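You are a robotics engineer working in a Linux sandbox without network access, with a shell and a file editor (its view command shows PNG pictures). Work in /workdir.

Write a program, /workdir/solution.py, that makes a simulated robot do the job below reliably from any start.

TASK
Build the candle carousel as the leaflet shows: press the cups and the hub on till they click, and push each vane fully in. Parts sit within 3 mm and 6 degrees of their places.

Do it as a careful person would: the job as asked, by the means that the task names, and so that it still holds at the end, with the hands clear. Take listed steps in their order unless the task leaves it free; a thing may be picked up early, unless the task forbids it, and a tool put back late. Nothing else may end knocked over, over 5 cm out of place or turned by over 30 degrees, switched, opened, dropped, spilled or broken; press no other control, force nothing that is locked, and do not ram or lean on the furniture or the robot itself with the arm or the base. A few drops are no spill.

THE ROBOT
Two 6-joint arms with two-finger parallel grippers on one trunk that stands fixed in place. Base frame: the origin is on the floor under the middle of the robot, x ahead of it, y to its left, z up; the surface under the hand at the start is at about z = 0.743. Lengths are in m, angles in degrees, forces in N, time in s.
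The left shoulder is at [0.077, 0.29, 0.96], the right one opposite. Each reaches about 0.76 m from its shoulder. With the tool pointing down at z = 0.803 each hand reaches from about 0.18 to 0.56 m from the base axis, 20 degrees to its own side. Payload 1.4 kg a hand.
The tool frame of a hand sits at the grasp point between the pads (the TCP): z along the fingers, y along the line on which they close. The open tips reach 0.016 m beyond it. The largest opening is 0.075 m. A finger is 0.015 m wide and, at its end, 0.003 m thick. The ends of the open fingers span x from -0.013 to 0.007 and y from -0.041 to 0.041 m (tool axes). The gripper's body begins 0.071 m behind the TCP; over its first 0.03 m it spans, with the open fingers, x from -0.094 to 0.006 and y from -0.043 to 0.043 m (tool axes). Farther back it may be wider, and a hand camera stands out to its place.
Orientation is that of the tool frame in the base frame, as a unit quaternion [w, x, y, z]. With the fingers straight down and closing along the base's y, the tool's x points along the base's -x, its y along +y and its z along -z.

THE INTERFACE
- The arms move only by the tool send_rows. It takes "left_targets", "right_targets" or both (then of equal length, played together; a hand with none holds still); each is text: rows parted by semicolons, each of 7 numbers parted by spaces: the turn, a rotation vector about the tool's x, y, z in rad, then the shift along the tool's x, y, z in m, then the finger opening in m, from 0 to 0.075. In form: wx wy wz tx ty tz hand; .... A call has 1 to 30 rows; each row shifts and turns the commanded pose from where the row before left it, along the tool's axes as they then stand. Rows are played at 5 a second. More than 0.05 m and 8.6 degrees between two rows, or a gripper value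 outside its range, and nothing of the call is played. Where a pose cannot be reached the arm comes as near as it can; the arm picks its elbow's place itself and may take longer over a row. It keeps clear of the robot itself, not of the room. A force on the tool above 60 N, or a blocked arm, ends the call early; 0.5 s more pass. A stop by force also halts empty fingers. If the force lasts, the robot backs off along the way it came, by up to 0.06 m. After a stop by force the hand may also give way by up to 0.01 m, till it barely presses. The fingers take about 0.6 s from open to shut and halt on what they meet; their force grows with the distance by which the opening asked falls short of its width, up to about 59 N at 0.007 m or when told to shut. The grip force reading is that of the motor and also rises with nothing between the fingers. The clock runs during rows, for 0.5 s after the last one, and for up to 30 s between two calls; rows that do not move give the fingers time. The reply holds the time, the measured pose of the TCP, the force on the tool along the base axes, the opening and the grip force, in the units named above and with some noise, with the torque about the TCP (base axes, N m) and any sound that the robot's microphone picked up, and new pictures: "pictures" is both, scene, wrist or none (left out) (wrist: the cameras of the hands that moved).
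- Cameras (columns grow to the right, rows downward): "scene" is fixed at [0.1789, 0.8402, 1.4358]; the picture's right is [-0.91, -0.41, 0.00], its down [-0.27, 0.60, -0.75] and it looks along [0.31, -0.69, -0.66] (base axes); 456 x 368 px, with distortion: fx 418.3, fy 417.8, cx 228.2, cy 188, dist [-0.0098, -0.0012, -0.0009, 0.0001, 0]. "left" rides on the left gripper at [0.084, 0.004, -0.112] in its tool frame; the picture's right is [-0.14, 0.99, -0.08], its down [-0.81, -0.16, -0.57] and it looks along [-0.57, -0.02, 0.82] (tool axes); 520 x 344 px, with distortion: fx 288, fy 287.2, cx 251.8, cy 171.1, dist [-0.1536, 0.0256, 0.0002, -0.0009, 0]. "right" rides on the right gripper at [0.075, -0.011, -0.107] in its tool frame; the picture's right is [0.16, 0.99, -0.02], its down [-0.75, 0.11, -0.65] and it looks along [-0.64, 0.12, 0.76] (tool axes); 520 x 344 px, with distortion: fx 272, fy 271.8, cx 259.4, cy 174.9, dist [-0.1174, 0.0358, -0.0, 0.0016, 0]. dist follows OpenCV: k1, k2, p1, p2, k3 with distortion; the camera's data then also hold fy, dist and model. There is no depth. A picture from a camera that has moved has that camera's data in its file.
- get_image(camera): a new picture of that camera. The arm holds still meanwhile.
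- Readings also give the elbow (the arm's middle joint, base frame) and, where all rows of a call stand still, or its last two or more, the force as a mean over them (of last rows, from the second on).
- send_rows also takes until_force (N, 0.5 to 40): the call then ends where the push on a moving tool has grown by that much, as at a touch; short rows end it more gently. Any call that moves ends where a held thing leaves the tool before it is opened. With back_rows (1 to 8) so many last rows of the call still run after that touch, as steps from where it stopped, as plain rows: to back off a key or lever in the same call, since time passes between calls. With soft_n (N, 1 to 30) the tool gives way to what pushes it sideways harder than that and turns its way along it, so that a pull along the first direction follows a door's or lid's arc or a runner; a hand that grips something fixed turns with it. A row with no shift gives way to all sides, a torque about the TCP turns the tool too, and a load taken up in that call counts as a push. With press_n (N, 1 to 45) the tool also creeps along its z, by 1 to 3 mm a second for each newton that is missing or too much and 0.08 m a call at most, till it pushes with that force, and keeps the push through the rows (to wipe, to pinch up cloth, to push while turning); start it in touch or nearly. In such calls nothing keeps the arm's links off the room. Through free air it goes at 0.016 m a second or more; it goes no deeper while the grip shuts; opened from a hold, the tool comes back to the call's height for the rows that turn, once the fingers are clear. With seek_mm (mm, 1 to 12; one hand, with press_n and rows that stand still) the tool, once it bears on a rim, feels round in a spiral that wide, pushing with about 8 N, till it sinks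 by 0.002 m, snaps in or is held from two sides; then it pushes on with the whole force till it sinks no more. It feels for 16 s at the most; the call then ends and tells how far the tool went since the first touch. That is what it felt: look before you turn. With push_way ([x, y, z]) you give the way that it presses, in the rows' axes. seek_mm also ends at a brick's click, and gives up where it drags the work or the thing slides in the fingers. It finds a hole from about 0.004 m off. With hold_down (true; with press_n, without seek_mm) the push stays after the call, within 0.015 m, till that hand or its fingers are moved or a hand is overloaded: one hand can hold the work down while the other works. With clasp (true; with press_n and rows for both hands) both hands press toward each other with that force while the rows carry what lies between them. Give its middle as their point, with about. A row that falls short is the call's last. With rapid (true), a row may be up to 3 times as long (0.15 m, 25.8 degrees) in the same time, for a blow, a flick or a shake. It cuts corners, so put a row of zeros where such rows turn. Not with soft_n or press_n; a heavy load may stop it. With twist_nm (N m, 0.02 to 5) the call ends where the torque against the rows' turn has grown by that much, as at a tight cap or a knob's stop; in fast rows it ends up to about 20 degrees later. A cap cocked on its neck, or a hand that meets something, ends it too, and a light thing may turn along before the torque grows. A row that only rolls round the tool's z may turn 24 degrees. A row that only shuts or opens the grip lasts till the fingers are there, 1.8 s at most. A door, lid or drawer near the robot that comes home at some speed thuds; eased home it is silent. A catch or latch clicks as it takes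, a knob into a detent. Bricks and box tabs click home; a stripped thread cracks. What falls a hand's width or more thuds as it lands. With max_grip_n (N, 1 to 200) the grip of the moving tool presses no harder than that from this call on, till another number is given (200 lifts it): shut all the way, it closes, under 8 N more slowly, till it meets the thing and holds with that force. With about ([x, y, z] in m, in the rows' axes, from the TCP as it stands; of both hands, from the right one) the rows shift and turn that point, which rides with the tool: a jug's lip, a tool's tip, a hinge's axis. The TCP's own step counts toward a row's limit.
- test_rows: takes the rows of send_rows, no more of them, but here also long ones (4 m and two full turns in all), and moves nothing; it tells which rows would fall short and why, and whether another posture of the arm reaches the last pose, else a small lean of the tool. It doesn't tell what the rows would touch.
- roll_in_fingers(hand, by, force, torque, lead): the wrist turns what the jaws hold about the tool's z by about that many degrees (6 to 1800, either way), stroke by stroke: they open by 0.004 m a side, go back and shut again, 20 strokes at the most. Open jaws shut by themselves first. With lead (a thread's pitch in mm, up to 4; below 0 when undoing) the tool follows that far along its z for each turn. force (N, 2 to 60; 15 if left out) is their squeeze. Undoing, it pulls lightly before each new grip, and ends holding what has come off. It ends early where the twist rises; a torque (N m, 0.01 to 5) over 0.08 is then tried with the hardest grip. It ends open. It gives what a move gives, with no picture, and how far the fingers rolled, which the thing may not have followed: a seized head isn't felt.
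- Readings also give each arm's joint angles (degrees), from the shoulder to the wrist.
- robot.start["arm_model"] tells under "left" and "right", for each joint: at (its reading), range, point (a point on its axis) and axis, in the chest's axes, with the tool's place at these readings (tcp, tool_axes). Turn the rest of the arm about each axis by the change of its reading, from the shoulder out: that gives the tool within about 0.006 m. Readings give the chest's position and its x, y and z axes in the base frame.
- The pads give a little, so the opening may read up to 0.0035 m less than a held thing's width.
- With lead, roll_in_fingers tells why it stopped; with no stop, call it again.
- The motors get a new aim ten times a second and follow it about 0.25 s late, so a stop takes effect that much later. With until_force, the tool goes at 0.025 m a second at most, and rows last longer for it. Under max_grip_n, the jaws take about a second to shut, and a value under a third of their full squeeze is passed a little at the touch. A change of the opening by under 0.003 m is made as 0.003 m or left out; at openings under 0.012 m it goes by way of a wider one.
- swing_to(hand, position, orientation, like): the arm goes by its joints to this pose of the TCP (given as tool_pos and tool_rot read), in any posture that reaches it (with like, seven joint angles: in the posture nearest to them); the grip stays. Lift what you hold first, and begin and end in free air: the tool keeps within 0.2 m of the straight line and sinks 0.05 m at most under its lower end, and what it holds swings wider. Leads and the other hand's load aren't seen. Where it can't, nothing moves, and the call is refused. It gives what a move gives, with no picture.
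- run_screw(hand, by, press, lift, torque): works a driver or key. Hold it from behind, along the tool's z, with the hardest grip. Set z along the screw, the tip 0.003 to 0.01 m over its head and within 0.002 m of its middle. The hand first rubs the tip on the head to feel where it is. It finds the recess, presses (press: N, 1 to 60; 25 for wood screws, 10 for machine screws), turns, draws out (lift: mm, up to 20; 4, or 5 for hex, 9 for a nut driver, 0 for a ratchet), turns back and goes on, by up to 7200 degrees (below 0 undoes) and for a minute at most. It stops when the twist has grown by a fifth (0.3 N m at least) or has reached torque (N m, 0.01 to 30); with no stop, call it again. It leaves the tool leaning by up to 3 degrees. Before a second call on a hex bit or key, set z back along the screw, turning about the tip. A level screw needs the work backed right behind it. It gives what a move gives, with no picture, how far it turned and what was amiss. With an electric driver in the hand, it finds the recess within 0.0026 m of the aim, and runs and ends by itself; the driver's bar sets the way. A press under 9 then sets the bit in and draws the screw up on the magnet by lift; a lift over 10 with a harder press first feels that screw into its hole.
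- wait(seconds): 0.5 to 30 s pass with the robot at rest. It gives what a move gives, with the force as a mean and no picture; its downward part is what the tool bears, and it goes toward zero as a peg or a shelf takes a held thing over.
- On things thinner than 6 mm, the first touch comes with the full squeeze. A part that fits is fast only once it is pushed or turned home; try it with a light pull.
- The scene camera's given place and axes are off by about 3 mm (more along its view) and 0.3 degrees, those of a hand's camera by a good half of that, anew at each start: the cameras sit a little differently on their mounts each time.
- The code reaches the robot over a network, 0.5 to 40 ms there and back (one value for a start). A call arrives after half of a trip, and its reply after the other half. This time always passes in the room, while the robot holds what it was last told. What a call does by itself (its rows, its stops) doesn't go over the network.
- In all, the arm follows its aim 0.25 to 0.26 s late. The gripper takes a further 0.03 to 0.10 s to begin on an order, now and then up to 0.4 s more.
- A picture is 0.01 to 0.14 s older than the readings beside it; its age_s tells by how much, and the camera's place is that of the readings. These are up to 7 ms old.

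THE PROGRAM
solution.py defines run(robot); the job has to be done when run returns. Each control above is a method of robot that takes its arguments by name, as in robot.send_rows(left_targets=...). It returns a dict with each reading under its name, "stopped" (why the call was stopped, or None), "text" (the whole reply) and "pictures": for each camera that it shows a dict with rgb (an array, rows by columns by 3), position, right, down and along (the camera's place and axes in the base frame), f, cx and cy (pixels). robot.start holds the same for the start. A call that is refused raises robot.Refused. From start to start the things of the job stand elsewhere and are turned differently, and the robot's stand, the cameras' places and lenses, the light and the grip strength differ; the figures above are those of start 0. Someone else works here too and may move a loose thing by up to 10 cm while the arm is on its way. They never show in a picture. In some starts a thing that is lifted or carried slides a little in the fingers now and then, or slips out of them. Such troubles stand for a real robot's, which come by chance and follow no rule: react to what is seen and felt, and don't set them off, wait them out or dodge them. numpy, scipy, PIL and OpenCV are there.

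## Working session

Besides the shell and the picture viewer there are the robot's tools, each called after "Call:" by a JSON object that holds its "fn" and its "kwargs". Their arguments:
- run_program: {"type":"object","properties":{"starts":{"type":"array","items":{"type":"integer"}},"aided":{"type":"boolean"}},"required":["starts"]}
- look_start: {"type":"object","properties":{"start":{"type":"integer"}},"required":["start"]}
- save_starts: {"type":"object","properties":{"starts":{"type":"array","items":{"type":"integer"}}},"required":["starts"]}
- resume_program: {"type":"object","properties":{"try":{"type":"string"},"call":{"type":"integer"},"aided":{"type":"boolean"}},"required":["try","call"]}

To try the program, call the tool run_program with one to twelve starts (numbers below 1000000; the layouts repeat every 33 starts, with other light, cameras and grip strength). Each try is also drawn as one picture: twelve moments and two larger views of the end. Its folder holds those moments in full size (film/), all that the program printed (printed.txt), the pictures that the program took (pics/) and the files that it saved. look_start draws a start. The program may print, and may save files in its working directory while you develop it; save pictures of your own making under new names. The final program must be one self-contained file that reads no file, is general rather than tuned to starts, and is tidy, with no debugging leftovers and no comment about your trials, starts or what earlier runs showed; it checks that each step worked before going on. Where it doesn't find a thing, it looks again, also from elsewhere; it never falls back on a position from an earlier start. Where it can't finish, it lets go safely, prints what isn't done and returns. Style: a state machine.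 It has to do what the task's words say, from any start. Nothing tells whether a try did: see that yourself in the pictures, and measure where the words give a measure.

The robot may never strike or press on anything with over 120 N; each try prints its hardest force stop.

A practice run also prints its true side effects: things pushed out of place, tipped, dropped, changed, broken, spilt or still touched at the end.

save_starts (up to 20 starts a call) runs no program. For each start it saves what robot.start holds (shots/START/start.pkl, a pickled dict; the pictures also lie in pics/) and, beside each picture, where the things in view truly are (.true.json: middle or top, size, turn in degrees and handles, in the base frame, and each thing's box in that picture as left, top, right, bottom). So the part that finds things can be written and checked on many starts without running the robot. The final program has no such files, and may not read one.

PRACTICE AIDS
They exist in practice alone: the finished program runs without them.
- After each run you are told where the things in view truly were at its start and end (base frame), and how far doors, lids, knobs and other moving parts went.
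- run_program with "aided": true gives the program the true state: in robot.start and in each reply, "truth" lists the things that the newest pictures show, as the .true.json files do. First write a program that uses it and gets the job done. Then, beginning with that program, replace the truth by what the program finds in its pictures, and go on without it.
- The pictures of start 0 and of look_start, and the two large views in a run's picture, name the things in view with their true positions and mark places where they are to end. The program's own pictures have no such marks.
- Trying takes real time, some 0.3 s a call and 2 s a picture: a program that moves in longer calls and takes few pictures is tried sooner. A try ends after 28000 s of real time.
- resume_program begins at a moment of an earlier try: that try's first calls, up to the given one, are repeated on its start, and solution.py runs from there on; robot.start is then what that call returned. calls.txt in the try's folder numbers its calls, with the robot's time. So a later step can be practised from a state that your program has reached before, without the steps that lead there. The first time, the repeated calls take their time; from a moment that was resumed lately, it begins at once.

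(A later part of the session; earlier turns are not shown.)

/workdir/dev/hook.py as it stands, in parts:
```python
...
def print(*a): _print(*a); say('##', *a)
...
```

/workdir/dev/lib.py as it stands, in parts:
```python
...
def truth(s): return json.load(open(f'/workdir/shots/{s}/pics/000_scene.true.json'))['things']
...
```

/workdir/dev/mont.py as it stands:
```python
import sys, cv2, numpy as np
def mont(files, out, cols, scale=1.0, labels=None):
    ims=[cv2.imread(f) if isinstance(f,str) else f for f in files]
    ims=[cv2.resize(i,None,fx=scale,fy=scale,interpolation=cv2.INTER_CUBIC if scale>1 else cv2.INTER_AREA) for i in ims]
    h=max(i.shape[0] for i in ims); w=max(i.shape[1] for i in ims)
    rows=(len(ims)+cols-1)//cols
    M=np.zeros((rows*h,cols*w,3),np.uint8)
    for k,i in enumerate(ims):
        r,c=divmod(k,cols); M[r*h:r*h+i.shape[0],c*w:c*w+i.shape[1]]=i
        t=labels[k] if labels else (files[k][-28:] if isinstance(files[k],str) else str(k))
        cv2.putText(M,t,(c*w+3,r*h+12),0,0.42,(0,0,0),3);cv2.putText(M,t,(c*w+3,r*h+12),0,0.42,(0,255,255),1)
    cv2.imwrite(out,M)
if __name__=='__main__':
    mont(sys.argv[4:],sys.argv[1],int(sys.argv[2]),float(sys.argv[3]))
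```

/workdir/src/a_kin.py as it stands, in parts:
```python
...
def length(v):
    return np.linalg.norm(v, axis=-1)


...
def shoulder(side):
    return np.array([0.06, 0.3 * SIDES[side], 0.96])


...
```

```bash
cd /workdir && sed -n 105,175p src/b_view.py; head -20 src/c_parts.py; cat dev/hook.py dev/xlib.py dev/x1.py dev/x2.py dev/ed.py dev/pl.py dev/p4.py dev/tv.py
```

```text
            continue
        agree = cv2.findEssentialMat(flats[i][a, :2].copy(), flats[j][best[a], :2].copy(), np.eye(3), cv2.RANSAC, 0.99, 0.004)[1]
        if agree is not None and agree.sum() >= 9:
            a = a[agree.ravel() > 0]
            links.append(np.c_[first[i] + a, first[j] + best[a]])
    links = np.concatenate(links)
    mark = connected_components(sparse.coo_matrix((np.ones(len(links)), links.T), shape=(first[-1],) * 2), directed=False)[1]
    owner = np.repeat(np.arange(len(views)), np.diff(first))
    _, pair, repeats = np.unique(mark * len(views) + owner, return_inverse=True, return_counts=True)
    keep = repeats[pair] == 1
    keep &= np.bincount(mark, keep)[mark] >= 3
    return owner[keep], np.unique(mark[keep], return_inverse=True)[1], np.concatenate(flats)[keep], np.concatenate(weights)[keep]


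def calibrate(views, calibrations):
    """Bundle adjustment of both arms' calibrations. Gives the well-seen marks and the typical misfit."""
    owner, mark, flat, weight = feature_tracks(views)
    if len(mark) < 100:
        return np.zeros((0, 3)), np.inf
    gather = sparse.csr_matrix((np.ones(len(mark)), (mark, np.arange(len(mark)))))

    def per_mark(values):
        return (gather @ values.reshape(len(mark), -1)).reshape((-1,) + values.shape[1:])

    spread = np.tile(Calibration.SPREAD.ravel(), len(calibrations))
    trust = np.ones(len(mark))
    for step in range(24):
        cameras = np.array([view.camera for view in views])[owner]
        axes, eyes = cameras[:, :3, :3], cameras[:, :3, 3]
        if step in (0, 3, 6, 10):
            rays = unit(np.einsum("nij,nj->ni", axes, flat))
            across = (np.eye(3) * 1.0001 - rays[:, :, None] * rays[:, None]) * (0.03 + trust)[:, None, None]
            marks = np.linalg.solve(per_mark(across), per_mark(across @ (eyes + 0.5 * rays)[..., None]))[..., 0]
        sight = marks[mark] - eyes
        local = np.einsum("nji,nj->ni", axes, sight)
        depth = np.maximum(local[:, 2:], 0.03)
        miss = (local[:, :2] / depth - flat[:, :2]) * weight[:, None]
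        error = length(miss)
        tolerance = max(1.5, 1.5 * np.median(error), 30 * 0.7 ** step)
        trust = (local[:, 2] > 0.03) * ((error < 4 * tolerance) | (step < 12)) / (1 + (error / tolerance) ** 2)
        lens = np.concatenate([np.eye(2) / depth[..., None], -(local[:, :2] / depth ** 2)[..., None]], 2)
        by_mark = lens @ axes.transpose(0, 2, 1) * (weight * np.sqrt(trust))[:, None, None]
        twists = np.zeros((len(views), 6, len(spread)))
        for i, view in enumerate(views):
            k = 36 * calibrations.index(view.calibration)
            twists[i, :, k:k + 36] = view.calibration.camera_jacobian(view.angles, view.play, view.camera)
        by_value = np.concatenate([-by_mark, np.cross(by_mark, sight[:, None])], 2) @ (twists * spread)[owner]
        miss = (miss * np.sqrt(trust)[:, None])[..., None]
        back = by_mark.transpose(0, 2, 1)
        looseness = np.linalg.inv(per_mark(back @ by_mark) + 30 * np.eye(3))
        coupling, pull = per_mark(back @ by_value), per_mark(back @ miss)
        solved = (looseness @ coupling).reshape(-1, len(spread))
        rows = by_value.reshape(-1, len(spread))
        unusual = np.concatenate([(c.values - c.USUAL).ravel() for c in calibrations]) / spread
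        change = -np.linalg.solve(rows.T @ rows - coupling.reshape(solved.shape).T @ solved + 4 * np.eye(len(spread)),
                                  rows.T @ miss.ravel() - solved.T @ pull.ravel() + 4 * unusual)
        marks -= (looseness @ (pull + (coupling @ change)[..., None]))[..., 0]
        for calibration, values in zip(calibrations, (change * spread).reshape(-1, 6, 6)):
            calibration.adopt(calibration.values + values)
        for view in views:
            view.locate()
    sure = (per_mark((trust > 0.3) * 1.0) >= 3) & (np.trace(looseness, axis1=1, axis2=2) < (8 * MM) ** 2)
    return marks[sure], np.median(error)


# ---------------------------------------------------------------------------
# The kit's parts, each made of convex pieces, and how they are fitted to pictures.
# ---------------------------------------------------------------------------

def redness(colour):
    return (colour[..., 0] - colour[..., 1]) / (colour[..., 0] + colour[..., 1] + 10)


def greenness(colour):
    return -redness(colour)


def yellowness(colour):
    return (colour[..., 1] - colour[..., 2]) / (colour[..., 1] + colour[..., 2] + 10)


def lightness(colour):
    return 0.5 * np.log(colour.sum(-1) + 30)


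import pickle, time, sys, traceback
np.set_printoptions(precision=1, suppress=True, linewidth=200)
OUT = open('dev.txt', 'w'); VF = open('views.pkl', 'wb'); NOW = dict(t=0, calls=0, views=0)
def say(*a): _print(*a, file=OUT, flush=True)
_print = print
def print(*a): _print(*a); say('##', *a)
def snapshot(B): return [(p.kind, p.pose, p.scale, p.seat and (B.parts.index(p.seat.base), p.seat.base.seats.index(p.seat))) for p in B.parts]
def vanes(T):
    T = T.get('things') if isinstance(T, dict) else T
    if not T: return
    at = lambda t: np.array(t['centre']) * 1000
    c = [at(t) for t in T if 'hub' in t['name']] or [at(t) for t in T if 'spindle' in t['name']]; V = [at(t) - c[0] for t in T if c and 'vane' in t['name'] and at(t)[2] > 900 and length((at(t) - c[0])[:2]) < 85]
    if V: say('      true vanes t%.0f' % NOW['t'], 'hub' * any('hub' in t['name'] for t in T), *['%.0f:%.1f' % (heading(v) / DEG, length(v[:2]) - 65.6 * NOW['B'].bench.scale) for v in sorted(V, key=heading)])
def look(self):
    self.stay(1); r = self.robot.get_image(camera=self.side); v = View(r['pictures'][self.side], self); v.truth = r.get('truth'); vanes(v.truth); v.number = NOW['views']; NOW['views'] += 1; NOW['calls'] += 1
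    d = {k: x for k, x in v.__dict__.items() if k not in ('colour', 'free', 'calibration', 'rgb')}; d['side'] = self.side; d['parts'] = snapshot(NOW['B'].bench)
    d['other'] = (self.other.tool, self.other.width); pickle.dump(d, VF); VF.flush(); return v
Arm.look = look
_call = Arm._call
def call(self, name, **a):
    r = _call(self, name, **a); NOW['t'] = r['time_s']; NOW['calls'] += 1
    odd = {k: v for k, v in r.items() if k not in self.robot.start and 'mean' not in k and 'allow' not in k and k not in ('truth', 'stops so far')}
    if odd: say('   !!', r['time_s'], odd)
    return r
Arm._call = call
_fit = fit
def fit(doubts, views, *a, **k):
    who = sys._getframe(1).f_code.co_name; before = [p.pose for p in doubts]; s = _fit(doubts, views, *a, **k)
    if who in ('confirm', 'measure', 'sight', 'check_hold', 'audit') or (who == 'likeness' and s[0] < 0.36 and sys._getframe(3).f_code.co_name in ('confirm', 'look')) or (who == 'find_standing' and NOW['views'] > 28):
        say('      fit', who, [v.number for v in views], *['%s %.2f %s %s' % (p.kind, x, (p.pose - b)[:3, 3] * 1000, rotvec_of(p.pose @ inverse(b)) / DEG) for p, b, x in zip(doubts, before, s)])
    return s
_push = Arm.push
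def push(self, at, forces, rocking=0.0):
    _push(self, at, forces, rocking); say('      push %.0f %.1f left %.1f' % (max(forces), rocking, NOW['B'].way_left() * 1000), self.force)
Arm.push = push
_follow_turn = follow_turn
def follow_turn(part, views, others):
    b = part.pose; _follow_turn(part, views, others)
    if part.seats: say('      turn', part.kind, '%.1f' % (rotvec_of(part.pose @ inverse(b))[2] / DEG))
def wrap_state(name):
    f = getattr(Builder, name)
    def g(self):
        NOW['B'] = self; B = self.bench
        if name == 'choose':
            pickle.dump(dict(parts=snapshot(B), cals={a.side: a.calibration.values for a in B.arms}, site=self.planner.site, **{k: getattr(B, k) for k in ('clutter', 'table', 'scale', 'borders', 'rails')}), open('state_%d.pkl' % NOW['calls'], 'wb'))
        n = f(self); x = ''
        if name == 'choose' and n == self.approach:
            j = self.job; T = j.part.pose @ j.grip.tool; G = j.goal.pose if j.manner == 'carry' else T if j.goal is None else j.goal[1] if j.manner == 'rake' else j.goal
            x = 'JOB %s %s %s %s -> %s%s pitch %.0f cost %.1f' % (j.manner, j.arm.side, j.part.kind, j.part.place * 1000, G[:3, 3] * 1000, ' turn %.0f' % (rotvec_of(G @ inverse(j.part.pose))[2] / DEG) if j.manner == 'slide' else '', np.arccos(np.clip(-T[2, 2], -1, 1)) / DEG, j.grip.cost)
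        elif name == 'grasp': x = 'width %.1f of %.1f' % (self.arm.width * 1000, self.job.grip.width * 1000)
        elif name == 'approach': x = 'miss %s' % ((inverse(self.part.pose @ self.job.grip.tool) @ self.arm.tool)[:3, 3] * 1000)
        elif name == 'audit': x = str(np.array([p.seat.way_left(p) for p in B.all('vane')]) * 1000) + str(np.array([heading(p.seat.outward) for p in B.all('vane')]) / DEG)
        elif name in ('search', 'survey'): x = 'parts %d' % len(B.parts)
        elif name == 'carry': D = self.arm.hold @ self.job.grip.tool; x = 'hold %s %s' % ((carry(D, PINCH) - PINCH) * 1000, rotvec_of(D) / DEG)
        elif name in ('sight', 'align', 'insert', 'press', 'insert_vane'): x = rel(self)
        say(('' if name == 'choose' else '  ') + name, 't%.0f c%d' % (NOW['t'], NOW['calls']), x); return n
    g.__name__ = name; setattr(Builder, name, g)
def rel(b):
    S = b.seat.pose @ b.spin; D = inverse(S) @ b.part.pose; R = np.eye(3) if b.part.kind == 'vane' else S[:3, :3]
    return 'rel %s %s' % (R @ D[:3, 3] * 1000, R @ rotvec_of(D) / DEG)
_measure = Builder.measure
def measure(self, *a): s = _measure(self, *a); say('    seen', rel(self)); return s
Builder.measure = measure
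for name in 'survey search choose approach grasp slide lift carry set_down sight align insert press insert_vane back_out release review inspect recover finish audit rake prod regrip'.split():
    if hasattr(Builder, name): wrap_state(name)
def resume(robot, path):
    S = pickle.load(open('/workdir/runs/' + path, 'rb')); robot.start['pictures'] = {s: robot.get_image(camera=s)['pictures'][s] for s in SIDES}; b = NOW['B'] = Builder(robot); B = b.bench
    for A in B.arms: A.calibration.adopt(S['cals'][A.side]); A.opening = min(A.width, WIDE_OPEN)
    B.parts = [Part(*p[:3]) for p in S['parts']]; b.planner.site = S['site']; b.tours = 1; B.foot = B.all('foot')[0]; B.unseen_height = 0.0
    for p, q in zip(B.parts, S['parts']):
        if q[3]: p.seat = B.parts[q[3][0]].seats[q[3][1]]; p.seat.part = p
    for k in ('clutter', 'table', 'scale', 'borders', 'rails'): setattr(B, k, S[k])
    survey = b.survey
    def first(): b.survey = survey; return b.choose
    b.survey = first; return b

def true_vane(v, vane):
    T = v.truth.get('things') if isinstance(v.truth, dict) else v.truth
    T = [t for t in T or [] if 'vane' in t['name']]
    if not T: return None
    t = min(T, key=lambda t: length(np.array(t['centre']) - vane.middle()))
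    return {k: (np.array(x) * 1000 if k in ('centre', 'size') else x) for k, x in t.items() if k not in ('box', 'name', 'handles')}
def vgrip(vane, x, lean, below=6, roll=0, twist=0):
    half = np.interp(x, (22, 86, 96, 100), (8, 22, 19, 11))
    return Grip(pose((x * vane.scale * MM, 0, 0), EX * roll * DEG) @ hand_pose((0, 0, -below * MM), np.pi + twist * DEG, lean * DEG) @ pose(-FINGER_TIP[0]), 2 * half * vane.scale * MM, 0)
def go_to(b, vane, grip):
    A = b.bench.arms[0]; b.job = Job('carry', A, vane, grip, None); b.arm, b.part, b.origin, b.seat = A, vane, vane.pose, None
    b.approach(); return A
def shut(A, opening, n=4, **k):
    A.opening = opening
    r = A._call('send_rows', **{A.side + '_targets': '; '.join(['0 0 0 0 0 0 %.4f' % opening] * n)}, **k)
    if r['stopped']: A.aim = None
    return r
def report(A, vane, tag, r=None):
    v = A.look(); say(tag, 'view', v.number, 't%.1f width %.1f' % (NOW['t'], A.width * 1000), r and r[A.side + '_grasp_force'], true_vane(v, vane)); return v
def reachable(b, x, leans, skip=(), **k):
    A = b.bench.arms[0]
    for lean in leans:
        for vane in b.bench.loose('vane'):
            g = vgrip(vane, x, lean, **k)
            if vane not in skip and A.reaches(vane.pose @ g.tool) and A.reaches(vane.pose @ g.tool @ BACK): return vane, g, lean
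def square_rake(b, vane, stroke):
    A = b.bench.arms[0]; frame = b.bench.rails[0]; k = vane.scale
    for pitch in np.arange(20, 61, 5) * DEG:
        F = frame.copy(); F[:3, 3] = vane.point(np.array((74, 19.4, 0)) * MM)
        T = F @ pose((-14 * MM, 0, 0), EZ * 90 * DEG) @ hand_pose(np.array((7 * np.tan(pitch) + 5, 0, -6)) * MM, 0, pitch) @ pose(-FINGER_TIP[0])
        if A.reaches(T, 3 * DEG) and A.reaches(T @ BACK): break
    say('RAKE', pitch / DEG, stroke); go_to(b, vane, Grip(inverse(vane.pose) @ T, 6 * MM, 0)); report(A, vane, 'before')
    A.glide(nudged(A.tool, -(stroke + RUN_UP) * frame[:3, 1]), 5 * MM); b.withdraw(A)
    vane.pose = nudged(vane.pose, -(stroke - 14 * MM) * frame[:3, 1], -12 * DEG * EZ); v = report(A, vane, 'raked'); t = true_vane(v, vane)
    vane.pose = pose(t['centre'] * MM, EZ * t['yaw'] * DEG) @ pose(-0.05 * k * EX)
def ramp(b, vane, **k):
    B = b.bench; g = vgrip(vane, **k); A = B.arms[0]; say('TEST', k, A.calibration.posture(vane.pose @ g.tool)[1] / DEG)
    try:
        go_to(b, vane, g); T = A.tool; shut(A, 0, 6, max_grip_n=12); A.glide(nudged(T, 0.015 * EZ))
        for f in (12, 18, 24, 30, 36, 44, 200):
            r = shut(A, 0, 4, max_grip_n=f); say('   ', f, A.width * 1000, r['left_grasp_force'])
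            if A.width < 12 * MM: break
        else: B.rise(A, 0.05); B.move(A, hand_pose((0.3, 0.3, 0.8), 0, 0, -90 * DEG))
    except Setback as e: say(e)
    shut(A, 0.05); B.parts.remove(vane); b.withdraw(A)

def run(robot):
    b = resume(robot, '036_start71/state_1024.pkl'); B = b.bench; B.check = lambda: None; A = B.arms[0]
    vane = sorted(B.loose('vane'), key=lambda v: v.place[0])[0]; home = vane.pose
    spot = pose((0.44, 0.36, B.table + 2 * MM), -95 * DEG * EZ)
    for x, lean, below, twist, force, goal in ((85, 10, 5, 0, 20, spot), (11, 0, 6, 0, 200, spot), (86, 0, 6, 0, 20, spot), (11, 20, 6, 180, 30, spot), (86, 20, 6, 0, 200, spot), (53, 10, 6, 0, 12, spot), (86, 10, 6, 180, 20, spot), (11, -20, 6, 0, 30, spot)):
        g = vgrip(vane, x, lean, below, twist=twist)
        if x != 53: g = g._replace(tool=g.tool @ pose((4.5 if lean == 0 else 2.5 if lean > 0 else 7) * MM * EX))
        say('TEST', x, lean, twist, force, A.calibration.posture(vane.pose @ g.tool)[1] / DEG)
        try:
            go_to(b, vane, g); A.shut(force); say('   width', A.width * 1000, A.force); A.held, A.hold = vane, inverse(A.tool) @ vane.pose
            A.glide(nudged(A.tool, 0.02 * EZ), 5 * MM); B.rise(A, 0.05); report(A, vane, 'up')
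            far = pose((0.36, 0.3, B.table + 0.12), -130 * DEG * EZ) @ turn(EX, 35 * DEG) @ inverse(A.hold)
            for _ in range(2):
                if A.reaches(far): B.move(A, far)
                else: say('   far unreachable')
                B.move(A, nudged(goal, 0.04 * EZ) @ inverse(A.hold))
            report(A, vane, 'back')
            A.settle(nudged(goal, 0.008 * EZ) @ inverse(A.hold), 2 * MM); A.glide(nudged(goal, -0.002 * EZ) @ inverse(A.hold), 2 * MM)
        except Setback as e: say(e)
        A.held = None; A.fingers(A.width + 14 * MM); b.withdraw(A); A.spread(); B.look_at(A, spot[:3, 3] - 0.05 * EY); t = true_vane(report(A, vane, 'after'), vane)
        vane.pose = pose(t['centre'] * MM, EZ * t['yaw'] * DEG) @ pose(-0.05 * vane.scale * EX)

def slide(self):
    arm = self.arm; say('   grasped'); arm.look()
    arm.follow(arm.calibration.posture(line(self.part.pose, self.job.goal, 6 * MM) @ inverse(arm.hold))[0])
    arm.settle(self.job.goal @ inverse(arm.hold), 2 * MM, 3); say('   turned'); arm.look()
    return self.release
Builder.slide = slide; wrap_state('slide')
def rake(self):
    stroke, end = self.job.goal; A = self.arm; T = A.tool; total = length(stroke) + HOOK_ROOM + 8 * MM; F = self.bench.rails[0][:3, :3]
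    for d in np.linspace(0, total, 5):
        G = nudged(T, d * unit(stroke)); A.glide(G, 5 * MM); A.stay(3); say('   raking', d * 1000, (carry(A.tool, PINCH) - carry(G, PINCH)) @ F * 1000, A.force @ F)
    self.part.pose = end
    return self.release
Builder.rake = rake; wrap_state('rake')
def run(robot): resume(robot, '036_start71/state_1024.pkl').run()
def sub(f,a,b):
    f='/workdir/src/'+[n for n in __import__('os').listdir('/workdir/src') if n.startswith(f+'_')][0]
    s=open(f).read(); assert s.count(a)==1,(f,a,s.count(a)); open(f,'w').write(s.replace(a,b))
def cut(f,a,b,new):
    """replace from the start of a up to (not including) b; b=None: to the end"""
    f='/workdir/src/'+[n for n in __import__('os').listdir('/workdir/src') if n.startswith(f+'_')][0]
    s=open(f).read(); assert s.count(a)==1,(f,a,s.count(a)); i=s.index(a); j=len(s) if b is None else s.index(b,i+1); open(f,'w').write(s[:i]+new+s[j:])
from lib import *
def bench_of(s):
    S = pickle.load(open(f'/workdir/tmp/scene{s}.pkl', 'rb')); B = Bench(FakeRobot(s%33))
    for A in B.arms: A.calibration.adopt(S['cals'][A.side])
    B.parts = [Part(*p) for p in S['parts']]; B.foot = B.parts[0]; B.unseen_height = 0; B.table = B.parts[0].place[2]; B.scale = B.parts[0].scale; B.map_surroundings(S['marks'])
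    return B
def pitch(T): return np.arccos(np.clip(-T[2,2],-1,1))/DEG
if __name__=='__main__':
  for s in map(int,sys.argv[1:]):
    B=bench_of(s); P=Planner(B); t=time.time(); out=[]
    for n in range(70):
        if not B.undone(): break
        j=P.next_job(next(iter(B.undone())))
        if j is None: out.append('STUCK %s'%[p.place[:2] for p in B.loose(next(iter(B.undone())))]); break
        tag=j.arm.side[0].upper()+j.part.kind[:3]+'%d'%round(pitch(j.grip.tool))
        if j.manner=='carry':
            c,_,sp=seating(B.space(j.arm,[j.part],True),j.goal,[j.grip]); j.part.pose=j.goal.pose@sp
            if j.goal.base: j.part.seat=j.goal; j.goal.part=j.part
            out.append(('' if j.goal.base else '>')+tag+(':%.1f'%c if c>1 else ''))
        else:
            if j.manner=='rake': j=j._replace(goal=j.goal[1])
            D=j.goal@inverse(j.part.pose); out.append('[%s %s%d]'%(tag,'r' if j.grip.width<0 else '',round(length(j.goal[:3,3]-j.part.place)*1000+rotvec_of(D)[2]/DEG))); j.part.pose=j.goal
    print(s,P.site,'n',n,'%ds'%(time.time()-t),' '.join(out),flush=True)
    if not B.undone():
        V=B.all('vane'); o=[]
        while V:
            j=P.prod(V)
            if not j or j.manner!='prod': o.append('SPIN' if j else 'STUCK'); break
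            V.remove(j.part); o.append('%s%d:%.1f'%(j.arm.side[0],pitch(j.part.pose@j.grip.tool)+.5,j.grip.cost))
        print('   prods',*o)
from pl import *
for s in map(int,sys.argv[1:]):
    B=bench_of(s); P=Planner(B); A=B.arms[0]; B.parts=[B.foot]+B.all('vane'); B.foot.pose=pose((0.44,-0.1,B.table)); print(s,B.scale)
    for v in B.all('vane'):
        G=grips_of('vane',v.scale); sp=B.space(A,[v],True).load(G[0].width+FINGER_ROOM); T=v.pose@np.array([g.tool for g in G]); q,m=A.calibration.posture(T)
        print(v.place[:2],'z%.1f'%((v.place[2]-B.table)*1000),'cost',*['%.1f'%min(g.cost,9) for g in P.pickings(A,v)][1::3],'marg',(m/DEG)[1::3].round(),'gap',(sp.gaps(q)*1000)[1::3].round(1))
import sys,re
for run in sys.argv[1:]:
    print('==',run); last=None; acc=[]
    for l in open(f'/workdir/runs/{run}/dev.txt'):
        if 'true vanes' in l:
            cur=re.sub(r' t\d+','',l.split('vanes')[1]).replace('hub','h').strip()
            if cur!=last: print(' '.join(acc[-7:]),'=>',cur); acc=[]
            last=cur
        elif 'JOB' in l: w=l.split('JOB')[1].split(); acc.append('|'+w[0]+':'+w[2])
        elif l.strip() in ('grasped','turned') or l.startswith('## S'): acc.append(l.strip()[:50])
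        elif re.match(r'  [a-z]',l) and l.split()[0] not in ('approach','grasp','lift','review','inspect','slide','rake'): acc.append(l.split()[0])
```

```bash
cd /workdir && cat dev/lib.py dev/show.py dev/zoom.py; cat runs/044_start71/printed.txt | head -80; ls runs/044_start71 runs/036_start68
```

```text
import glob, pickle, sys, time, json
for f in sorted(glob.glob('/workdir/src/*.py')): exec(compile(open(f).read(), f, 'exec'))
from mont import mont
np.set_printoptions(precision=2, suppress=True, linewidth=200)
class FakeArm: pass
def read_tool(r, side):
    q = r[side + '_tool_rot']; return pose(r[side + '_tool_pos'], Rotation.from_quat(q[1:] + q[:1]).as_rotvec())
def old_views(run, cals, tags=('cal',)):
    V = []; prev = {s: np.zeros(6) for s in SIDES}
    for tag, side, cp, cR, r in pickle.load(open(f'/workdir/runs/{run}/log.pkl', 'rb')):
        if side is None or side + '_tool_pos' not in r: continue
        a = FakeArm(); a.read_tool = read_tool(r, side); a.angles = posture_for(side, a.read_tool)[0]; a.play = np.clip((a.angles - prev[side]) / 0.005, -1, 1); prev[side] = a.angles
        if tag in tags and r['pictures']:
            a.width = r[side + '_gripper_width']; a.calibration = cals[side]
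            v = View(r['pictures'][side], a); v.truth = r.get('truth'); v.side = side; V.append(v)
    return V
def truth(s): return json.load(open(f'/workdir/shots/{s}/pics/000_scene.true.json'))['things']
def plane_image(v, origin, right, up, x0, x1, y0, y1, res, grid=None):
    X, Y = np.meshgrid(np.arange(x0, x1, res), np.arange(y1, y0, -res))
    uv = v.project(origin + X[..., None] * right + Y[..., None] * up).astype(np.float32)
    im = cv2.remap(v.rgb, uv, None, cv2.INTER_CUBIC)[..., ::-1].copy()
    if grid:
        for x in np.arange(np.ceil(x0 / grid), x1 / grid):
            for y in np.arange(np.ceil(y0 / grid), y1 / grid):
                cv2.circle(im, (int(round((x * grid - x0) / res)), int(round((y1 - y * grid) / res))), 2 if x == 0 or y == 0 else 1, (255, 255, 0) if (x % 2 == 0 and y % 2 == 0) else (255, 0, 0), -1)
    return im
def overlay(v, parts, others=(), crop=None, zoom=3, size=None):
    im = cv2.resize(v.rgb[..., ::-1], None, fx=zoom, fy=zoom, interpolation=cv2.INTER_CUBIC); allp = []
    for p in parts:
        px = outline_of(p, v, [*parts, *others])[1]; allp.append(px)
        for q in (px + 0.5) * zoom - 0.5: cv2.circle(im, tuple(np.round(q * 16).astype(int)), 14, (255, 255, 0), -1, cv2.LINE_AA, 4)
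    if crop and len(allp[0]):
        a = np.maximum(allp[0].min(0) - crop, 0).astype(int) * zoom; b = (allp[0].max(0) + crop).astype(int) * zoom; im = im[a[1]:b[1], a[0]:b[0]]
    if size: s = min(size[0] / im.shape[1], size[1] / im.shape[0]); im = cv2.resize(im, None, fx=s, fy=s, interpolation=cv2.INTER_AREA if s < 1 else cv2.INTER_CUBIC)
    return im[::-1, ::-1].copy()
def load_cals(s):
    cal = pickle.load(open('/workdir/tmp/cal2.pkl', 'rb')); cals = {k: Calibration(k) for k in SIDES}
    for k in SIDES: cals[k].adopt(cal[s][k])
    return cals
def load(run):
    D = pickle.load(open(f'/workdir/runs/{run}/dev.pkl', 'rb')); cals = {k: Calibration(k) for k in SIDES}
    for k in SIDES: cals[k].adopt(D['cals'][k])
    class Lazy(dict):
        def __len__(s): return len(D['views'])
        def __missing__(s, i):
            v = View.__new__(View); v.__dict__.update(D['views'][i]); v.calibration = cals[v.side]
            v.colour = np.sqrt(cv2.GaussianBlur(v.rgb.astype(np.float32) ** 2, (0, 0), 0.7)); v.locate(); v.free = v._beside_hand(); s[i] = v; return v
    D['calibrations'] = cals
    return Lazy(), D
class FakeRobot:
    class Refused(Exception): pass
    def __init__(self, s):
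        self.start = pickle.load(open(f'/workdir/shots/{s}/start.pkl', 'rb')); self.T = {k: read_tool(self.start, k) for k in SIDES}; self.w = {k: .075 for k in SIDES}; self.rows = 0
    def reply(self):
        r = dict(self.start)
        for k, T in self.T.items():
            x, y, z, w = Rotation.from_matrix(T[:3, :3]).as_quat(); r[k + '_tool_pos'] = list(T[:3, 3]); r[k + '_tool_rot'] = [w, x, y, z]; r[k + '_gripper_width'] = self.w[k]
        return r
    def swing_to(self, **k): return self.reply()
    def send_rows(self, **a):
        for k in SIDES:
            for row in a.get(k + '_targets', '').split(';'):
                if row: v = np.array(row.split(), float); self.T[k] = self.T[k] @ pose(v[3:6], v[:3]); self.w[k] = v[6]; self.rows += 1
        return self.reply()
def fake_bench(s):
    S = pickle.load(open(f'/workdir/tmp/scene{s}.pkl', 'rb')); B = Bench(FakeRobot(s))
    for A in B.arms: A.calibration.adopt(S['cals'][A.side])
    B.parts = [Part(*p) for p in S['parts']]; B.foot = B.parts[0]; B.unseen_height = 0; B.table = B.parts[0].place[2]; B.scale = B.parts[0].scale
    for A in B.arms: B.rest(A)
    return B
def scene(run):
    s = int(run.split('start')[1]); V, D = load(run); S = pickle.load(open(f'/workdir/tmp/scene{s}.pkl', 'rb'))
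    for k in SIDES: D['calibrations'][k].adopt(S['cals'][k])
    return [V[i] for i in range(min(len(V), 28))], [Part(*p) for p in S['parts']], S
class Run:
    """Views of a run made with dev/hook.py: R[i] is a View with .parts as believed before it was taken."""
    def __init__(s, run):
        s.dir = f'/workdir/runs/{run}'; s.meta = []; f = open(s.dir + '/views.pkl', 'rb')
        while True:
            try: s.meta.append(pickle.load(f))
            except EOFError: break
        s.files = sorted(glob.glob(s.dir + '/pics/*.png'), key=lambda p: int(p.split('/')[-1].split('_')[0]))
        st = sorted(glob.glob(s.dir + '/state_*.pkl'), key=lambda p: int(p.split('_')[-1][:-4])); s.S = pickle.load(open(st[0], 'rb')) if st else None
        s.cals = {k: Calibration(k) for k in SIDES}
        if st:
            for k in SIDES: s.cals[k].adopt(s.S['cals'][k])
        s.cache = {}
    def __len__(s): return len(s.meta)
    def __getitem__(s, i):
        if isinstance(i, slice): return [s[k] for k in range(*i.indices(len(s)))]
        if i not in s.cache:
            v = View.__new__(View); v.__dict__.update(s.meta[i]); v.calibration = s.cals[v.side]
            v.rgb = cv2.imdecode(v.png, 1) if hasattr(v, 'png') else cv2.imread(s.files[i + len(s.files) - len(s.meta)])[..., ::-1].copy()
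            v.colour = np.sqrt(cv2.GaussianBlur(v.rgb.astype(np.float32) ** 2, (0, 0), 0.7))
            if i < 28: v.locate()
            v.free = v._beside_hand(); s.cache[i] = v
        return s.cache[i]
    def parts(s, i): return parts_of(s.meta[i]['parts'])
def parts_of(snap):
    P = [Part(*p[:3]) for p in snap]
    for p, q in zip(P, snap):
        if q[3]: p.seat = P[q[3][0]].seats[q[3][1]]; p.seat.part = p
    return P
from lib import *
# show.py RUN out cols zoom [o] i j k ...   (o: overlay the parts as believed at the next view)
R=Run(sys.argv[1]); a=sys.argv[5:]; o=a[0]=='o'; ids=[int(x) for x in a[o:]]; z=float(sys.argv[4])
ims=[cv2.resize(overlay(R[i],R.parts(min(i+1,len(R)-1)),zoom=2),None,fx=z/2,fy=z/2,interpolation=cv2.INTER_AREA) if o else cv2.resize(R[i].rgb[::-1,::-1,::-1].copy(),None,fx=z,fy=z,interpolation=cv2.INTER_CUBIC) for i in ids]
mont(ims,sys.argv[2],int(sys.argv[3]),1,['%d %s'%(i,R[i].side) for i in ids])
from lib import *
# zoom.py RUN out x y z half cols i j k ...: crops about a point (mm), with overlay of the parts as believed after the view pair
R=Run(sys.argv[1]); P=np.array(sys.argv[3:6],float)*MM; half=float(sys.argv[6]); ids=sys.argv[8:]; ims=[]
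for a in ids:
    i,_,k=a.partition(':'); i=int(i); v=R[i]; c=v.project(P); h=half*MM/length(v.eye-P)*v.focal[0]; z=190/h
    im=cv2.warpAffine(v.rgb[...,::-1],np.array([[z,0,190-z*c[0]],[0,z,190-z*c[1]]]),(380,380),flags=cv2.INTER_CUBIC)
    parts=parts_of(v.after) if k=='a' else R.parts(int(k)) if k else []
    for p in parts:
        for q in (outline_of(p,v,parts,2)[1]-c)*z+190: cv2.circle(im,tuple(np.round(q*16).astype(int)),14,(255,255,0),-1,cv2.LINE_AA,4)
    ims.append(im[::-1,::-1].copy())
mont(ims,sys.argv[2],int(sys.argv[7]),1,ids)
runs/036_start68:
calls.txt
dev.txt
film
film.png
pics
printed.txt
solution.py
state_1053.pkl
state_1085.pkl
state_1149.pkl
state_1179.pkl
state_119.pkl
state_1196.pkl
state_1214.pkl
state_1235.pkl
state_1254.pkl
state_1369.pkl
state_1383.pkl
state_142.pkl
state_1490.pkl
state_1509.pkl
state_1622.pkl
state_1636.pkl
state_1659.pkl
state_1684.pkl
state_210.pkl
state_282.pkl
state_360.pkl
state_430.pkl
state_482.pkl
state_535.pkl
state_589.pkl
state_642.pkl
state_705.pkl
state_757.pkl
state_807.pkl
state_870.pkl
state_88.pkl
state_928.pkl
views.pkl

runs/044_start71:
calls.txt
dev.txt
film
film.png
pics
printed.txt
solution.py
views.pkl
```

View /workdir/runs/036_start68/film.png

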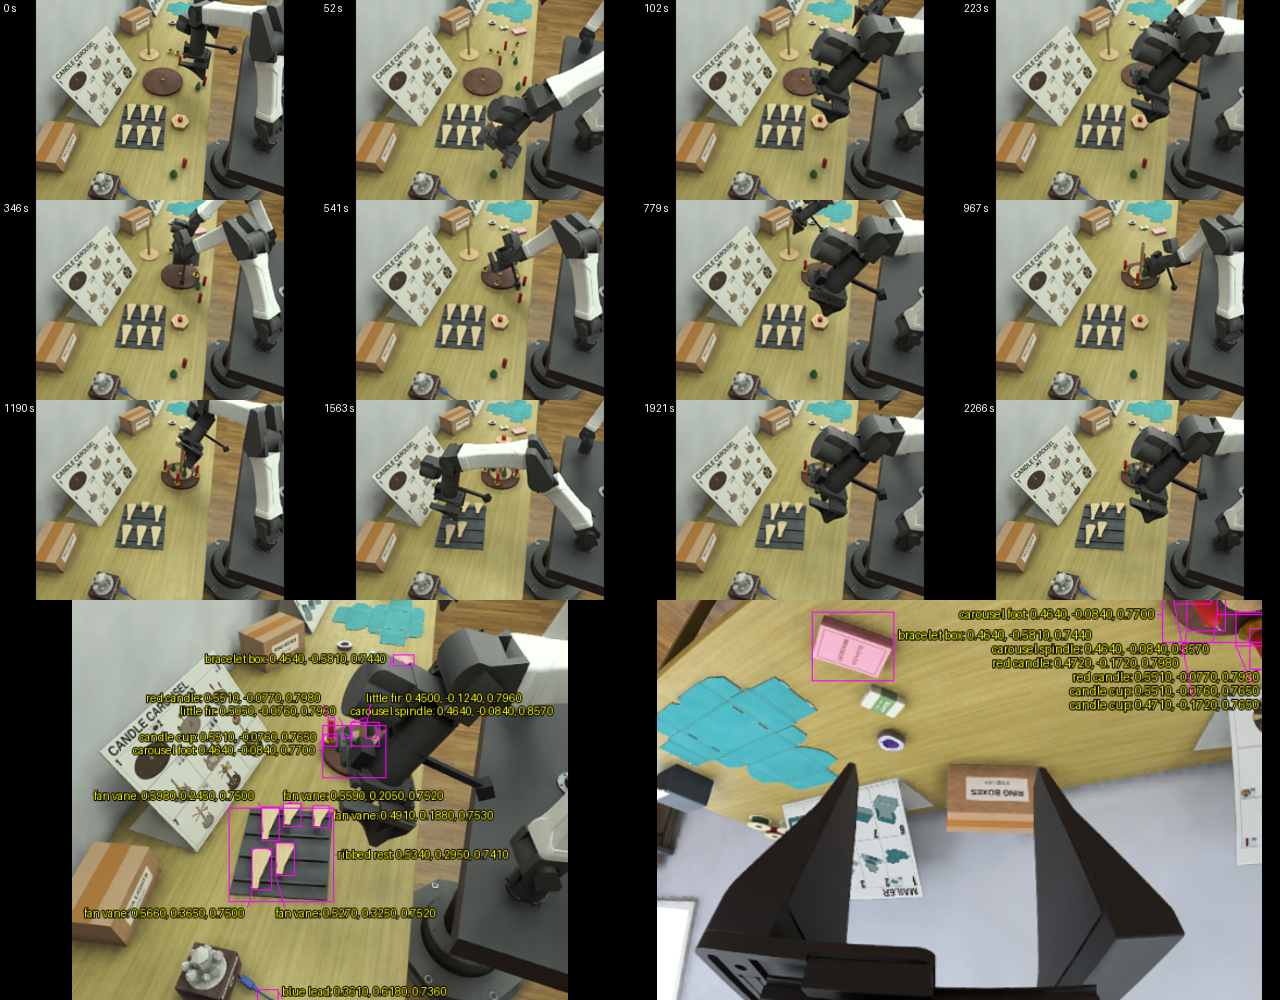

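```bash
cd /workdir && grep -v "fit \|true vanes" runs/044_start71/dev.txt | cut -c1-220 | head -80; for r in 035_start41 035_start44 036_start68 036_start71 036_start74 036_start79 036_start80 036_start86 036_start91 036_start98; do echo == $r; grep -v "is fitted" runs/$r/printed.txt | sort | uniq -c | sort -rn | head -8 | cut -c1-200; done
```

```text
TEST 85 10 0 20 23.55967812774096
  approach t1328 c17 miss [ 0.7 -0.4 -2. ]
   width 40.0 [-2.1 -0.5  1.8]
up view 3 t1335.7 width 40.0 None {'centre': array([555., 343., 813.]), 'size': array([94., 41.,  4.]), 'yaw': -104.0, 'tilt': 1, 'foot_top_z': [0.811, 0.816]}
back view 4 t1357.5 width 40.0 None {'centre': array([437., 314., 783.]), 'size': array([94., 41.,  4.]), 'yaw': -96.0, 'tilt': 0, 'foot_top_z': [0.781, 0.784]}
after view 6 t1371.4 width 75.2 None {'centre': array([439., 314., 741.]), 'size': array([94., 41.,  4.]), 'yaw': -96.0, 'tilt': 0, 'foot_top_z': [0.739, 0.743]}
TEST 11 0 0 200 45.73840853153015
  approach t1384 c51 miss [-1.   0.6 -3.7]
   width 12.8 [-2.4  0.2  4. ]
up view 10 t1389.9 width 12.8 None {'centre': array([436., 312., 797.]), 'size': array([94., 41.,  4.]), 'yaw': -95.0, 'tilt': 0, 'foot_top_z': [0.794, 0.799]}
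back view 11 t1405.5 width 12.8 None {'centre': array([435., 313., 783.]), 'size': array([94., 41.,  4.]), 'yaw': -95.0, 'tilt': 0, 'foot_top_z': [0.781, 0.785]}
after view 13 t1418.1 width 74.8 None {'centre': array([438., 314., 741.]), 'size': array([94., 41.,  4.]), 'yaw': -95.0, 'tilt': 0, 'foot_top_z': [0.739, 0.743]}
TEST 86 0 0 20 34.71826419121951
  approach t1432 c85 miss [-0.7  1.4 -2.8]
   width 40.0 [-2.5  0.7  4.4]
up view 17 t1438.6 width 40.0 None {'centre': array([437., 314., 799.]), 'size': array([94., 41.,  4.]), 'yaw': -96.0, 'tilt': 0, 'foot_top_z': [0.797, 0.801]}
back view 18 t1455.2 width 40.0 None {'centre': array([436., 314., 783.]), 'size': array([94., 41.,  4.]), 'yaw': -96.0, 'tilt': 0, 'foot_top_z': [0.781, 0.785]}
after view 20 t1469.2 width 75.2 None {'centre': array([438., 314., 741.]), 'size': array([94., 41.,  4.]), 'yaw': -96.0, 'tilt': 0, 'foot_top_z': [0.739, 0.743]}
TEST 11 20 180 30 10.613667040400026
  approach t1482 c119 miss [ 1.1 -0.4 -4.3]
   width 12.8 [0.7 1.7 6.7]
up view 24 t1489.3 width 12.8 None {'centre': array([435., 312., 795.]), 'size': array([94., 41.,  4.]), 'yaw': -97.0, 'tilt': 0, 'foot_top_z': [0.793, 0.797]}
   far unreachable
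   far unreachable
back view 25 t1491.6 width 12.8 None {'centre': array([437., 314., 783.]), 'size': array([94., 41.,  4.]), 'yaw': -95.0, 'tilt': 0, 'foot_top_z': [0.781, 0.785]}
after view 27 t1503.5 width 74.8 None {'centre': array([438., 314., 741.]), 'size': array([94., 41.,  4.]), 'yaw': -95.0, 'tilt': 0, 'foot_top_z': [0.739, 0.743]}
TEST 86 20 0 200 24.899967650974
  approach t1517 c151 miss [-0.3  0.6 -3.6]
   width 39.6 [-0.2 -1.   7.2]
up view 31 t1523.5 width 39.6 None {'centre': array([437., 315., 797.]), 'size': array([94., 41.,  4.]), 'yaw': -96.0, 'tilt': 0, 'foot_top_z': [0.795, 0.798]}
back view 32 t1545.3 width 39.6 None {'centre': array([436., 315., 782.]), 'size': array([94., 41.,  4.]), 'yaw': -96.0, 'tilt': 0, 'foot_top_z': [0.78, 0.784]}
after view 34 t1556.5 width 74.4 None {'centre': array([439., 315., 741.]), 'size': array([94., 41.,  4.]), 'yaw': -96.0, 'tilt': 0, 'foot_top_z': [0.739, 0.743]}
TEST 53 10 0 12 36.41813047405175
  approach t1570 c185 miss [-0.3  0.4 -2.6]
   !! 1572.9 {'stopped in row 1 (left hand)': 'the held thing left the tool; the commanded pose is now the measured one'}
stopped in row 1 (left hand): the held thing left the tool; the commanded pose is now the measured one
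after view 39 t1583.5 width 75.2 None {'centre': array([434., 277., 741.]), 'size': array([94., 41.,  4.]), 'yaw': -97.0, 'tilt': 0, 'foot_top_z': [0.739, 0.743]}
TEST 86 10 180 20 32.029332122971944
  approach t1597 c208 miss [-0.3 -0.5 -4.4]
   width 40.0 [-1.5  0.1  7.4]
up view 43 t1604.6 width 40.0 None {'centre': array([434., 277., 794.]), 'size': array([94., 41.,  4.]), 'yaw': -96.0, 'tilt': 1, 'foot_top_z': [0.792, 0.796]}
   far unreachable
   far unreachable
back view 44 t1607.0 width 40.0 None {'centre': array([436., 314., 784.]), 'size': array([94., 41.,  4.]), 'yaw': -94.0, 'tilt': 0, 'foot_top_z': [0.782, 0.786]}
after view 46 t1621.0 width 75.2 None {'centre': array([437., 314., 741.]), 'size': array([94., 41.,  4.]), 'yaw': -94.0, 'tilt': 0, 'foot_top_z': [0.739, 0.743]}
TEST 11 -20 0 30 42.03530787889188
  approach t1634 c240 miss [ 1.4  0.1 -5.8]
   width 12.8 [-0.9  1.3  5.3]
up view 50 t1641.0 width 12.8 None {'centre': array([432., 300., 793.]), 'size': array([94., 41.,  4.]), 'yaw': -93.0, 'tilt': 2, 'foot_top_z': [0.789, 0.796]}
back view 51 t1651.8 width 12.8 None {'centre': array([438., 306., 784.]), 'size': array([94., 41.,  4.]), 'yaw': -95.0, 'tilt': 1, 'foot_top_z': [0.782, 0.787]}
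after view 53 t1664.0 width 74.8 None {'centre': array([436., 305., 741.]), 'size': array([94., 41.,  4.]), 'yaw': -95.0, 'tilt': 0, 'foot_top_z': [0.739, 0.743]}
== 035_start41
      9 Setback in 'sight': the foot is not where it was
      1 Setback in 'grasp': the fingers did not close on the cup as they should
      1 Not done. Still to be fitted: 4 x cup, 4 x candle, 1 x spindle, 3 x fir, 1 x hub, 6 x vane.
== 035_start44
      2 The fir did not go home; trying again.
      1 The vane did not go home; trying again.
      1 The carousel is built.
      1 Setback in 'review': the vane is not where it was put
== 036_start68
      4 Setback in 'grasp': the fingers did not close on the vane as they should
      4 Setback in 'choose': no way to fit a vane
      4 Setback in 'approach': a vane is not where it was
      1 Not done: 5 x vane not fitted.
== 036_start71
      8 Setback in 'grasp': the fingers did not close on the vane as they should
      1 Setback in 'lift': stopped in row 4 (left hand): the held thing left the tool; the commanded pose is now the measured one
      1 Setback in 'grasp': stopped in row 2 (left hand): the held thing left the tool; the commanded pose is now the measured one
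      1 Setback in 'approach': a vane is not where it was
      1 Setback in 'approach': a foot is not where it was
      1 Not done: 6 x vane not fitted.
== 036_start74
      1 TypeError: unsupported operand type(s) for -: 'NoneType' and 'float'
      1 Traceback (most recent call last):
      1 Setback in 'sight': no free way for the right arm
      1 Setback in 'sight': a foot is not where it was
      1 Setback in 'press': left hand out of reach, approached as far as the arm can
      1 Setback in 'carry': no free way for the right arm
      1   File "solution.py", line 2060, in g
      1   File "solution.py", line 2012, in run
== 036_start79
      1 Setback in 'approach': a cup is not where it was
      1 Setback in 'align': stopped in row 1 (left hand): the held thing left the tool; the commanded pose is now the measured one
      1 Not done: 1 x fir not fitted, 1 x hub not fitted, 6 x vane not fitted.
== 036_start80
     10 Setback in 'choose': no way to fit a vane
      2 The vane did not go home; trying again.
      1 The cup did not go home; trying again.
      1 Setback in 'review': a vane is not where it was
      1 Not done: 1 x vane not fitted.
== 036_start86
     10 Setback in 'choose': no way to fit a vane
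      2 Setback in 'grasp': the fingers did not close on the vane as they should
      1 solution.py:2063: RuntimeWarning: invalid value encountered in arccos
      1 The vane did not go home; trying again.
      1 Setback in 'approach': a foot is not where it was
      1 Not done: 1 x vane not fitted.
      1   x = 'JOB %s %s %s %s -> %s%s pitch %.0f cost %.1f' % (j.manner, j.arm.side, j.part.kind, j.part.place * 1000, G[:3, 3] * 1000, ' turn %.0f' % (rotvec_of(G @ inverse(j.part.pose))[2] / DEG) i
== 036_start91
     10 Setback in 'choose': no way to fit a vane
      1 The spindle did not go home; trying again.
      1 Not done: 4 x vane not fitted.
== 036_start98
     10 Setback in 'choose': no way to fit a vane
      2 The vane did not go home; trying again.
      1 solution.py:2063: RuntimeWarning: invalid value encountered in arccos
      1 Setback in 'approach': no free way for the right arm
      1 Setback in 'approach': a vane is not where it was
      1 Setback in 'approach': a cup is not where it was
      1 Not done: 1 x vane not fitted.
      1   x = 'JOB %s %s %s %s -> %s%s pitch %.0f cost %.1f' % (j.manner, j.arm.side, j.part.kind, j.part.place * 1000, G[:3, 3] * 1000, ' turn %.0f' % (rotvec_of(G @ inverse(j.part.pose))[2] / DEG) i
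```

```bash
cd /workdir/dev && cat > _q.py <<'E'
from lib import *
for s in range(33):
    T=truth(s); V=[t for t in T if 'vane' in t['name']]; R=[t for t in T if 'rest' in t['name']]
    if s==0: print(V[0],R)
    C=np.array([t['centre'] for t in V]); k=V[0]['size'][0]*10
    d=np.sort(length(C[:,None]-C[None]),1)[:,1]*1000
    print(s,len(V),'k%.2f'%k,'gap',(d-44*k).round(),'r',np.sort(length((C-shoulder('left'))[:,:2])*1000).round(),'yaw',[int(t['yaw']) for t in V], R and (R[0]['size'],R[0]['yaw']))
E
OMP_NUM_THREADS=1 python _q.py; ls ../tmp/scene*
```

```text
{'name': 'fan vane', 'centre': [0.433, 0.466, 0.758], 'size': [0.095, 0.042, 0.004], 'yaw': -91.0, 'tilt': 0, 'foot_top_z': [0.757, 0.76], 'box': [172, 285, 208, 329]} []
0 6 k0.95 gap [24. 24. 24. 25. 24. 24.] r [371. 408. 438. 469. 504. 531.] yaw [-91, -91, -91, -91, -91, -91] []
1 6 k1.00 gap [23. 23. 24. 23. 23. 24.] r [437. 439. 504. 506. 572. 573.] yaw [-87, -87, -87, -87, -87, -87] []
2 6 k0.98 gap [21. 21. 21. 21. 21. 21.] r [398. 437. 461. 495. 525. 555.] yaw [-74, -74, -74, -74, -74, -74] []
3 6 k1.05 gap [19. 19. 20. 19. 19. 20.] r [415. 433. 480. 496. 546. 560.] yaw [-90, -90, -90, -90, -90, -90] []
4 6 k1.06 gap [21. 21. 21. 22. 21. 21.] r [431. 451. 499. 516. 566. 582.] yaw [-86, -86, -86, -86, -86, -86] []
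5 6 k0.94 gap [20. 19. 19. 19. 19. 20.] r [500. 555. 558. 609. 617. 663.] yaw [-103, -103, -103, -103, -103, -103] []
6 6 k1.01 gap [21. 20. 20. 21. 20. 20.] r [505. 512. 570. 576. 634. 640.] yaw [-104, -104, -104, -104, -104, -104] []
7 6 k0.94 gap [17. 17. 17. 17. 17. 18.] r [394. 424. 452. 479. 511. 535.] yaw [-81, -81, -81, -81, -81, -81] []
8 6 k0.98 gap [22. 21. 21. 21. 21. 21.] r [368. 368. 431. 432. 495. 495.] yaw [-79, -79, -79, -79, -79, -79] []
9 6 k0.95 gap [21. 21. 21. 21. 21. 21.] r [386. 405. 449. 465. 512. 527.] yaw [-90, -90, -90, -90, -90, -90] []
10 6 k1.01 gap [23. 23. 25. 22. 22. 23.] r [440. 443. 506. 509. 574. 578.] yaw [-77, -77, -76, -77, -77, -77] []
11 6 k0.98 gap [16. 16. 17. 16. 16. 17.] r [464. 467. 523. 526. 583. 585.] yaw [-94, -94, -94, -94, -94, -94] []
12 6 k0.99 gap [28. 24. 24. 24. 24. 24.] r [477. 493. 549. 559. 617. 626.] yaw [-89, -89, -89, -89, -89, -89] []
13 6 k0.98 gap [21. 20. 20. 20. 20. 20.] r [500. 519. 564. 580. 626. 641.] yaw [-81, -81, -81, -81, -81, -81] []
14 6 k1.01 gap [23. 23. 23. 23. 23. 23.] r [453. 469. 520. 534. 588. 599.] yaw [-87, -87, -87, -87, -87, -87] []
15 6 k1.05 gap [17. 17. 17. 18. 17. 17.] r [404. 427. 467. 488. 530. 549.] yaw [-88, -88, -88, -88, -88, -88] []
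16 6 k1.05 gap [18. 18. 18. 18. 18. 18.] r [388. 404. 452. 466. 516. 528.] yaw [-88, -88, -88, -88, -88, -88] []
17 6 k0.96 gap [19. 19. 19. 19. 19. 19.] r [459. 463. 520. 523. 581. 583.] yaw [-92, -92, -92, -92, -92, -92] []
18 6 k1.07 gap [21. 20. 20. 20. 20. 20.] r [406. 416. 473. 483. 540. 548.] yaw [-92, -92, -92, -92, -92, -92] []
19 6 k0.95 gap [20. 19. 19. 19. 19. 20.] r [378. 403. 440. 460. 501. 520.] yaw [-88, -88, -88, -88, -88, -88] []
20 6 k1.01 gap [23. 23. 24. 23. 23. 24.] r [498. 516. 565. 581. 633. 647.] yaw [-94, -94, -94, -94, -94, -94] []
21 6 k0.95 gap [23. 23. 23. 23. 23. 23.] r [370. 384. 434. 446. 499. 509.] yaw [-82, -82, -82, -82, -82, -82] []
22 6 k0.98 gap [23. 22. 22. 22. 22. 22.] r [406. 467. 472. 527. 529. 582.] yaw [-108, -108, -108, -108, -108, -108] []
23 6 k1.01 gap [14. 14. 14. 14. 14. 14.] r [490. 505. 549. 562. 607. 619.] yaw [-82, -82, -82, -82, -82, -82] []
24 6 k0.99 gap [18. 18. 18. 18. 18. 18.] r [415. 431. 477. 491. 539. 551.] yaw [-80, -80, -80, -80, -80, -80] []
25 6 k0.94 gap [20. 20. 20. 21. 20. 20.] r [519. 521. 580. 583. 641. 644.] yaw [-96, -96, -96, -96, -96, -96] []
26 6 k1.08 gap [12. 11. 11. 12. 11. 11.] r [514. 570. 572. 623. 626. 674.] yaw [-113, -113, -113, -113, -113, -113] []
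27 6 k0.96 gap [16. 16. 16. 16. 16. 16.] r [454. 472. 513. 528. 571. 585.] yaw [-84, -84, -84, -84, -84, -84] []
28 6 k1.07 gap [16. 15. 15. 16. 15. 15.] r [403. 411. 465. 473. 528. 534.] yaw [-80, -80, -80, -80, -80, -80] []
29 6 k1.07 gap [15. 15. 16. 16. 16. 16.] r [491. 516. 553. 576. 616. 637.] yaw [-94, -94, -94, -94, -94, -94] []
30 6 k1.04 gap [14. 13. 13. 14. 14. 14.] r [479. 505. 539. 563. 598. 620.] yaw [-93, -93, -93, -93, -93, -93] []
31 6 k0.96 gap [18. 18. 19. 18. 18. 18.] r [406. 414. 465. 473. 525. 533.] yaw [-93, -93, -93, -93, -93, -93] []
32 6 k1.00 gap [16. 16. 17. 16. 16. 17.] r [496. 530. 556. 586. 616. 644.] yaw [-87, -87, -87, -87, -87, -87] []
../tmp/scene0.pkl
../tmp/scene1.pkl
../tmp/scene2.pkl
../tmp/scene3.pkl
../tmp/scene43.pkl
../tmp/scene44.pkl
../tmp/scene45.pkl
../tmp/scene46.pkl
../tmp/scene47.pkl
../tmp/scene48.pkl
../tmp/scene49.pkl
../tmp/scene5.pkl
../tmp/scene50.pkl
../tmp/scene51.pkl
../tmp/scene52.pkl
../tmp/scene53.pkl
../tmp/scene54.pkl
../tmp/scene6.pkl
../tmp/scene8.pkl
../tmp/scene9.pkl
```

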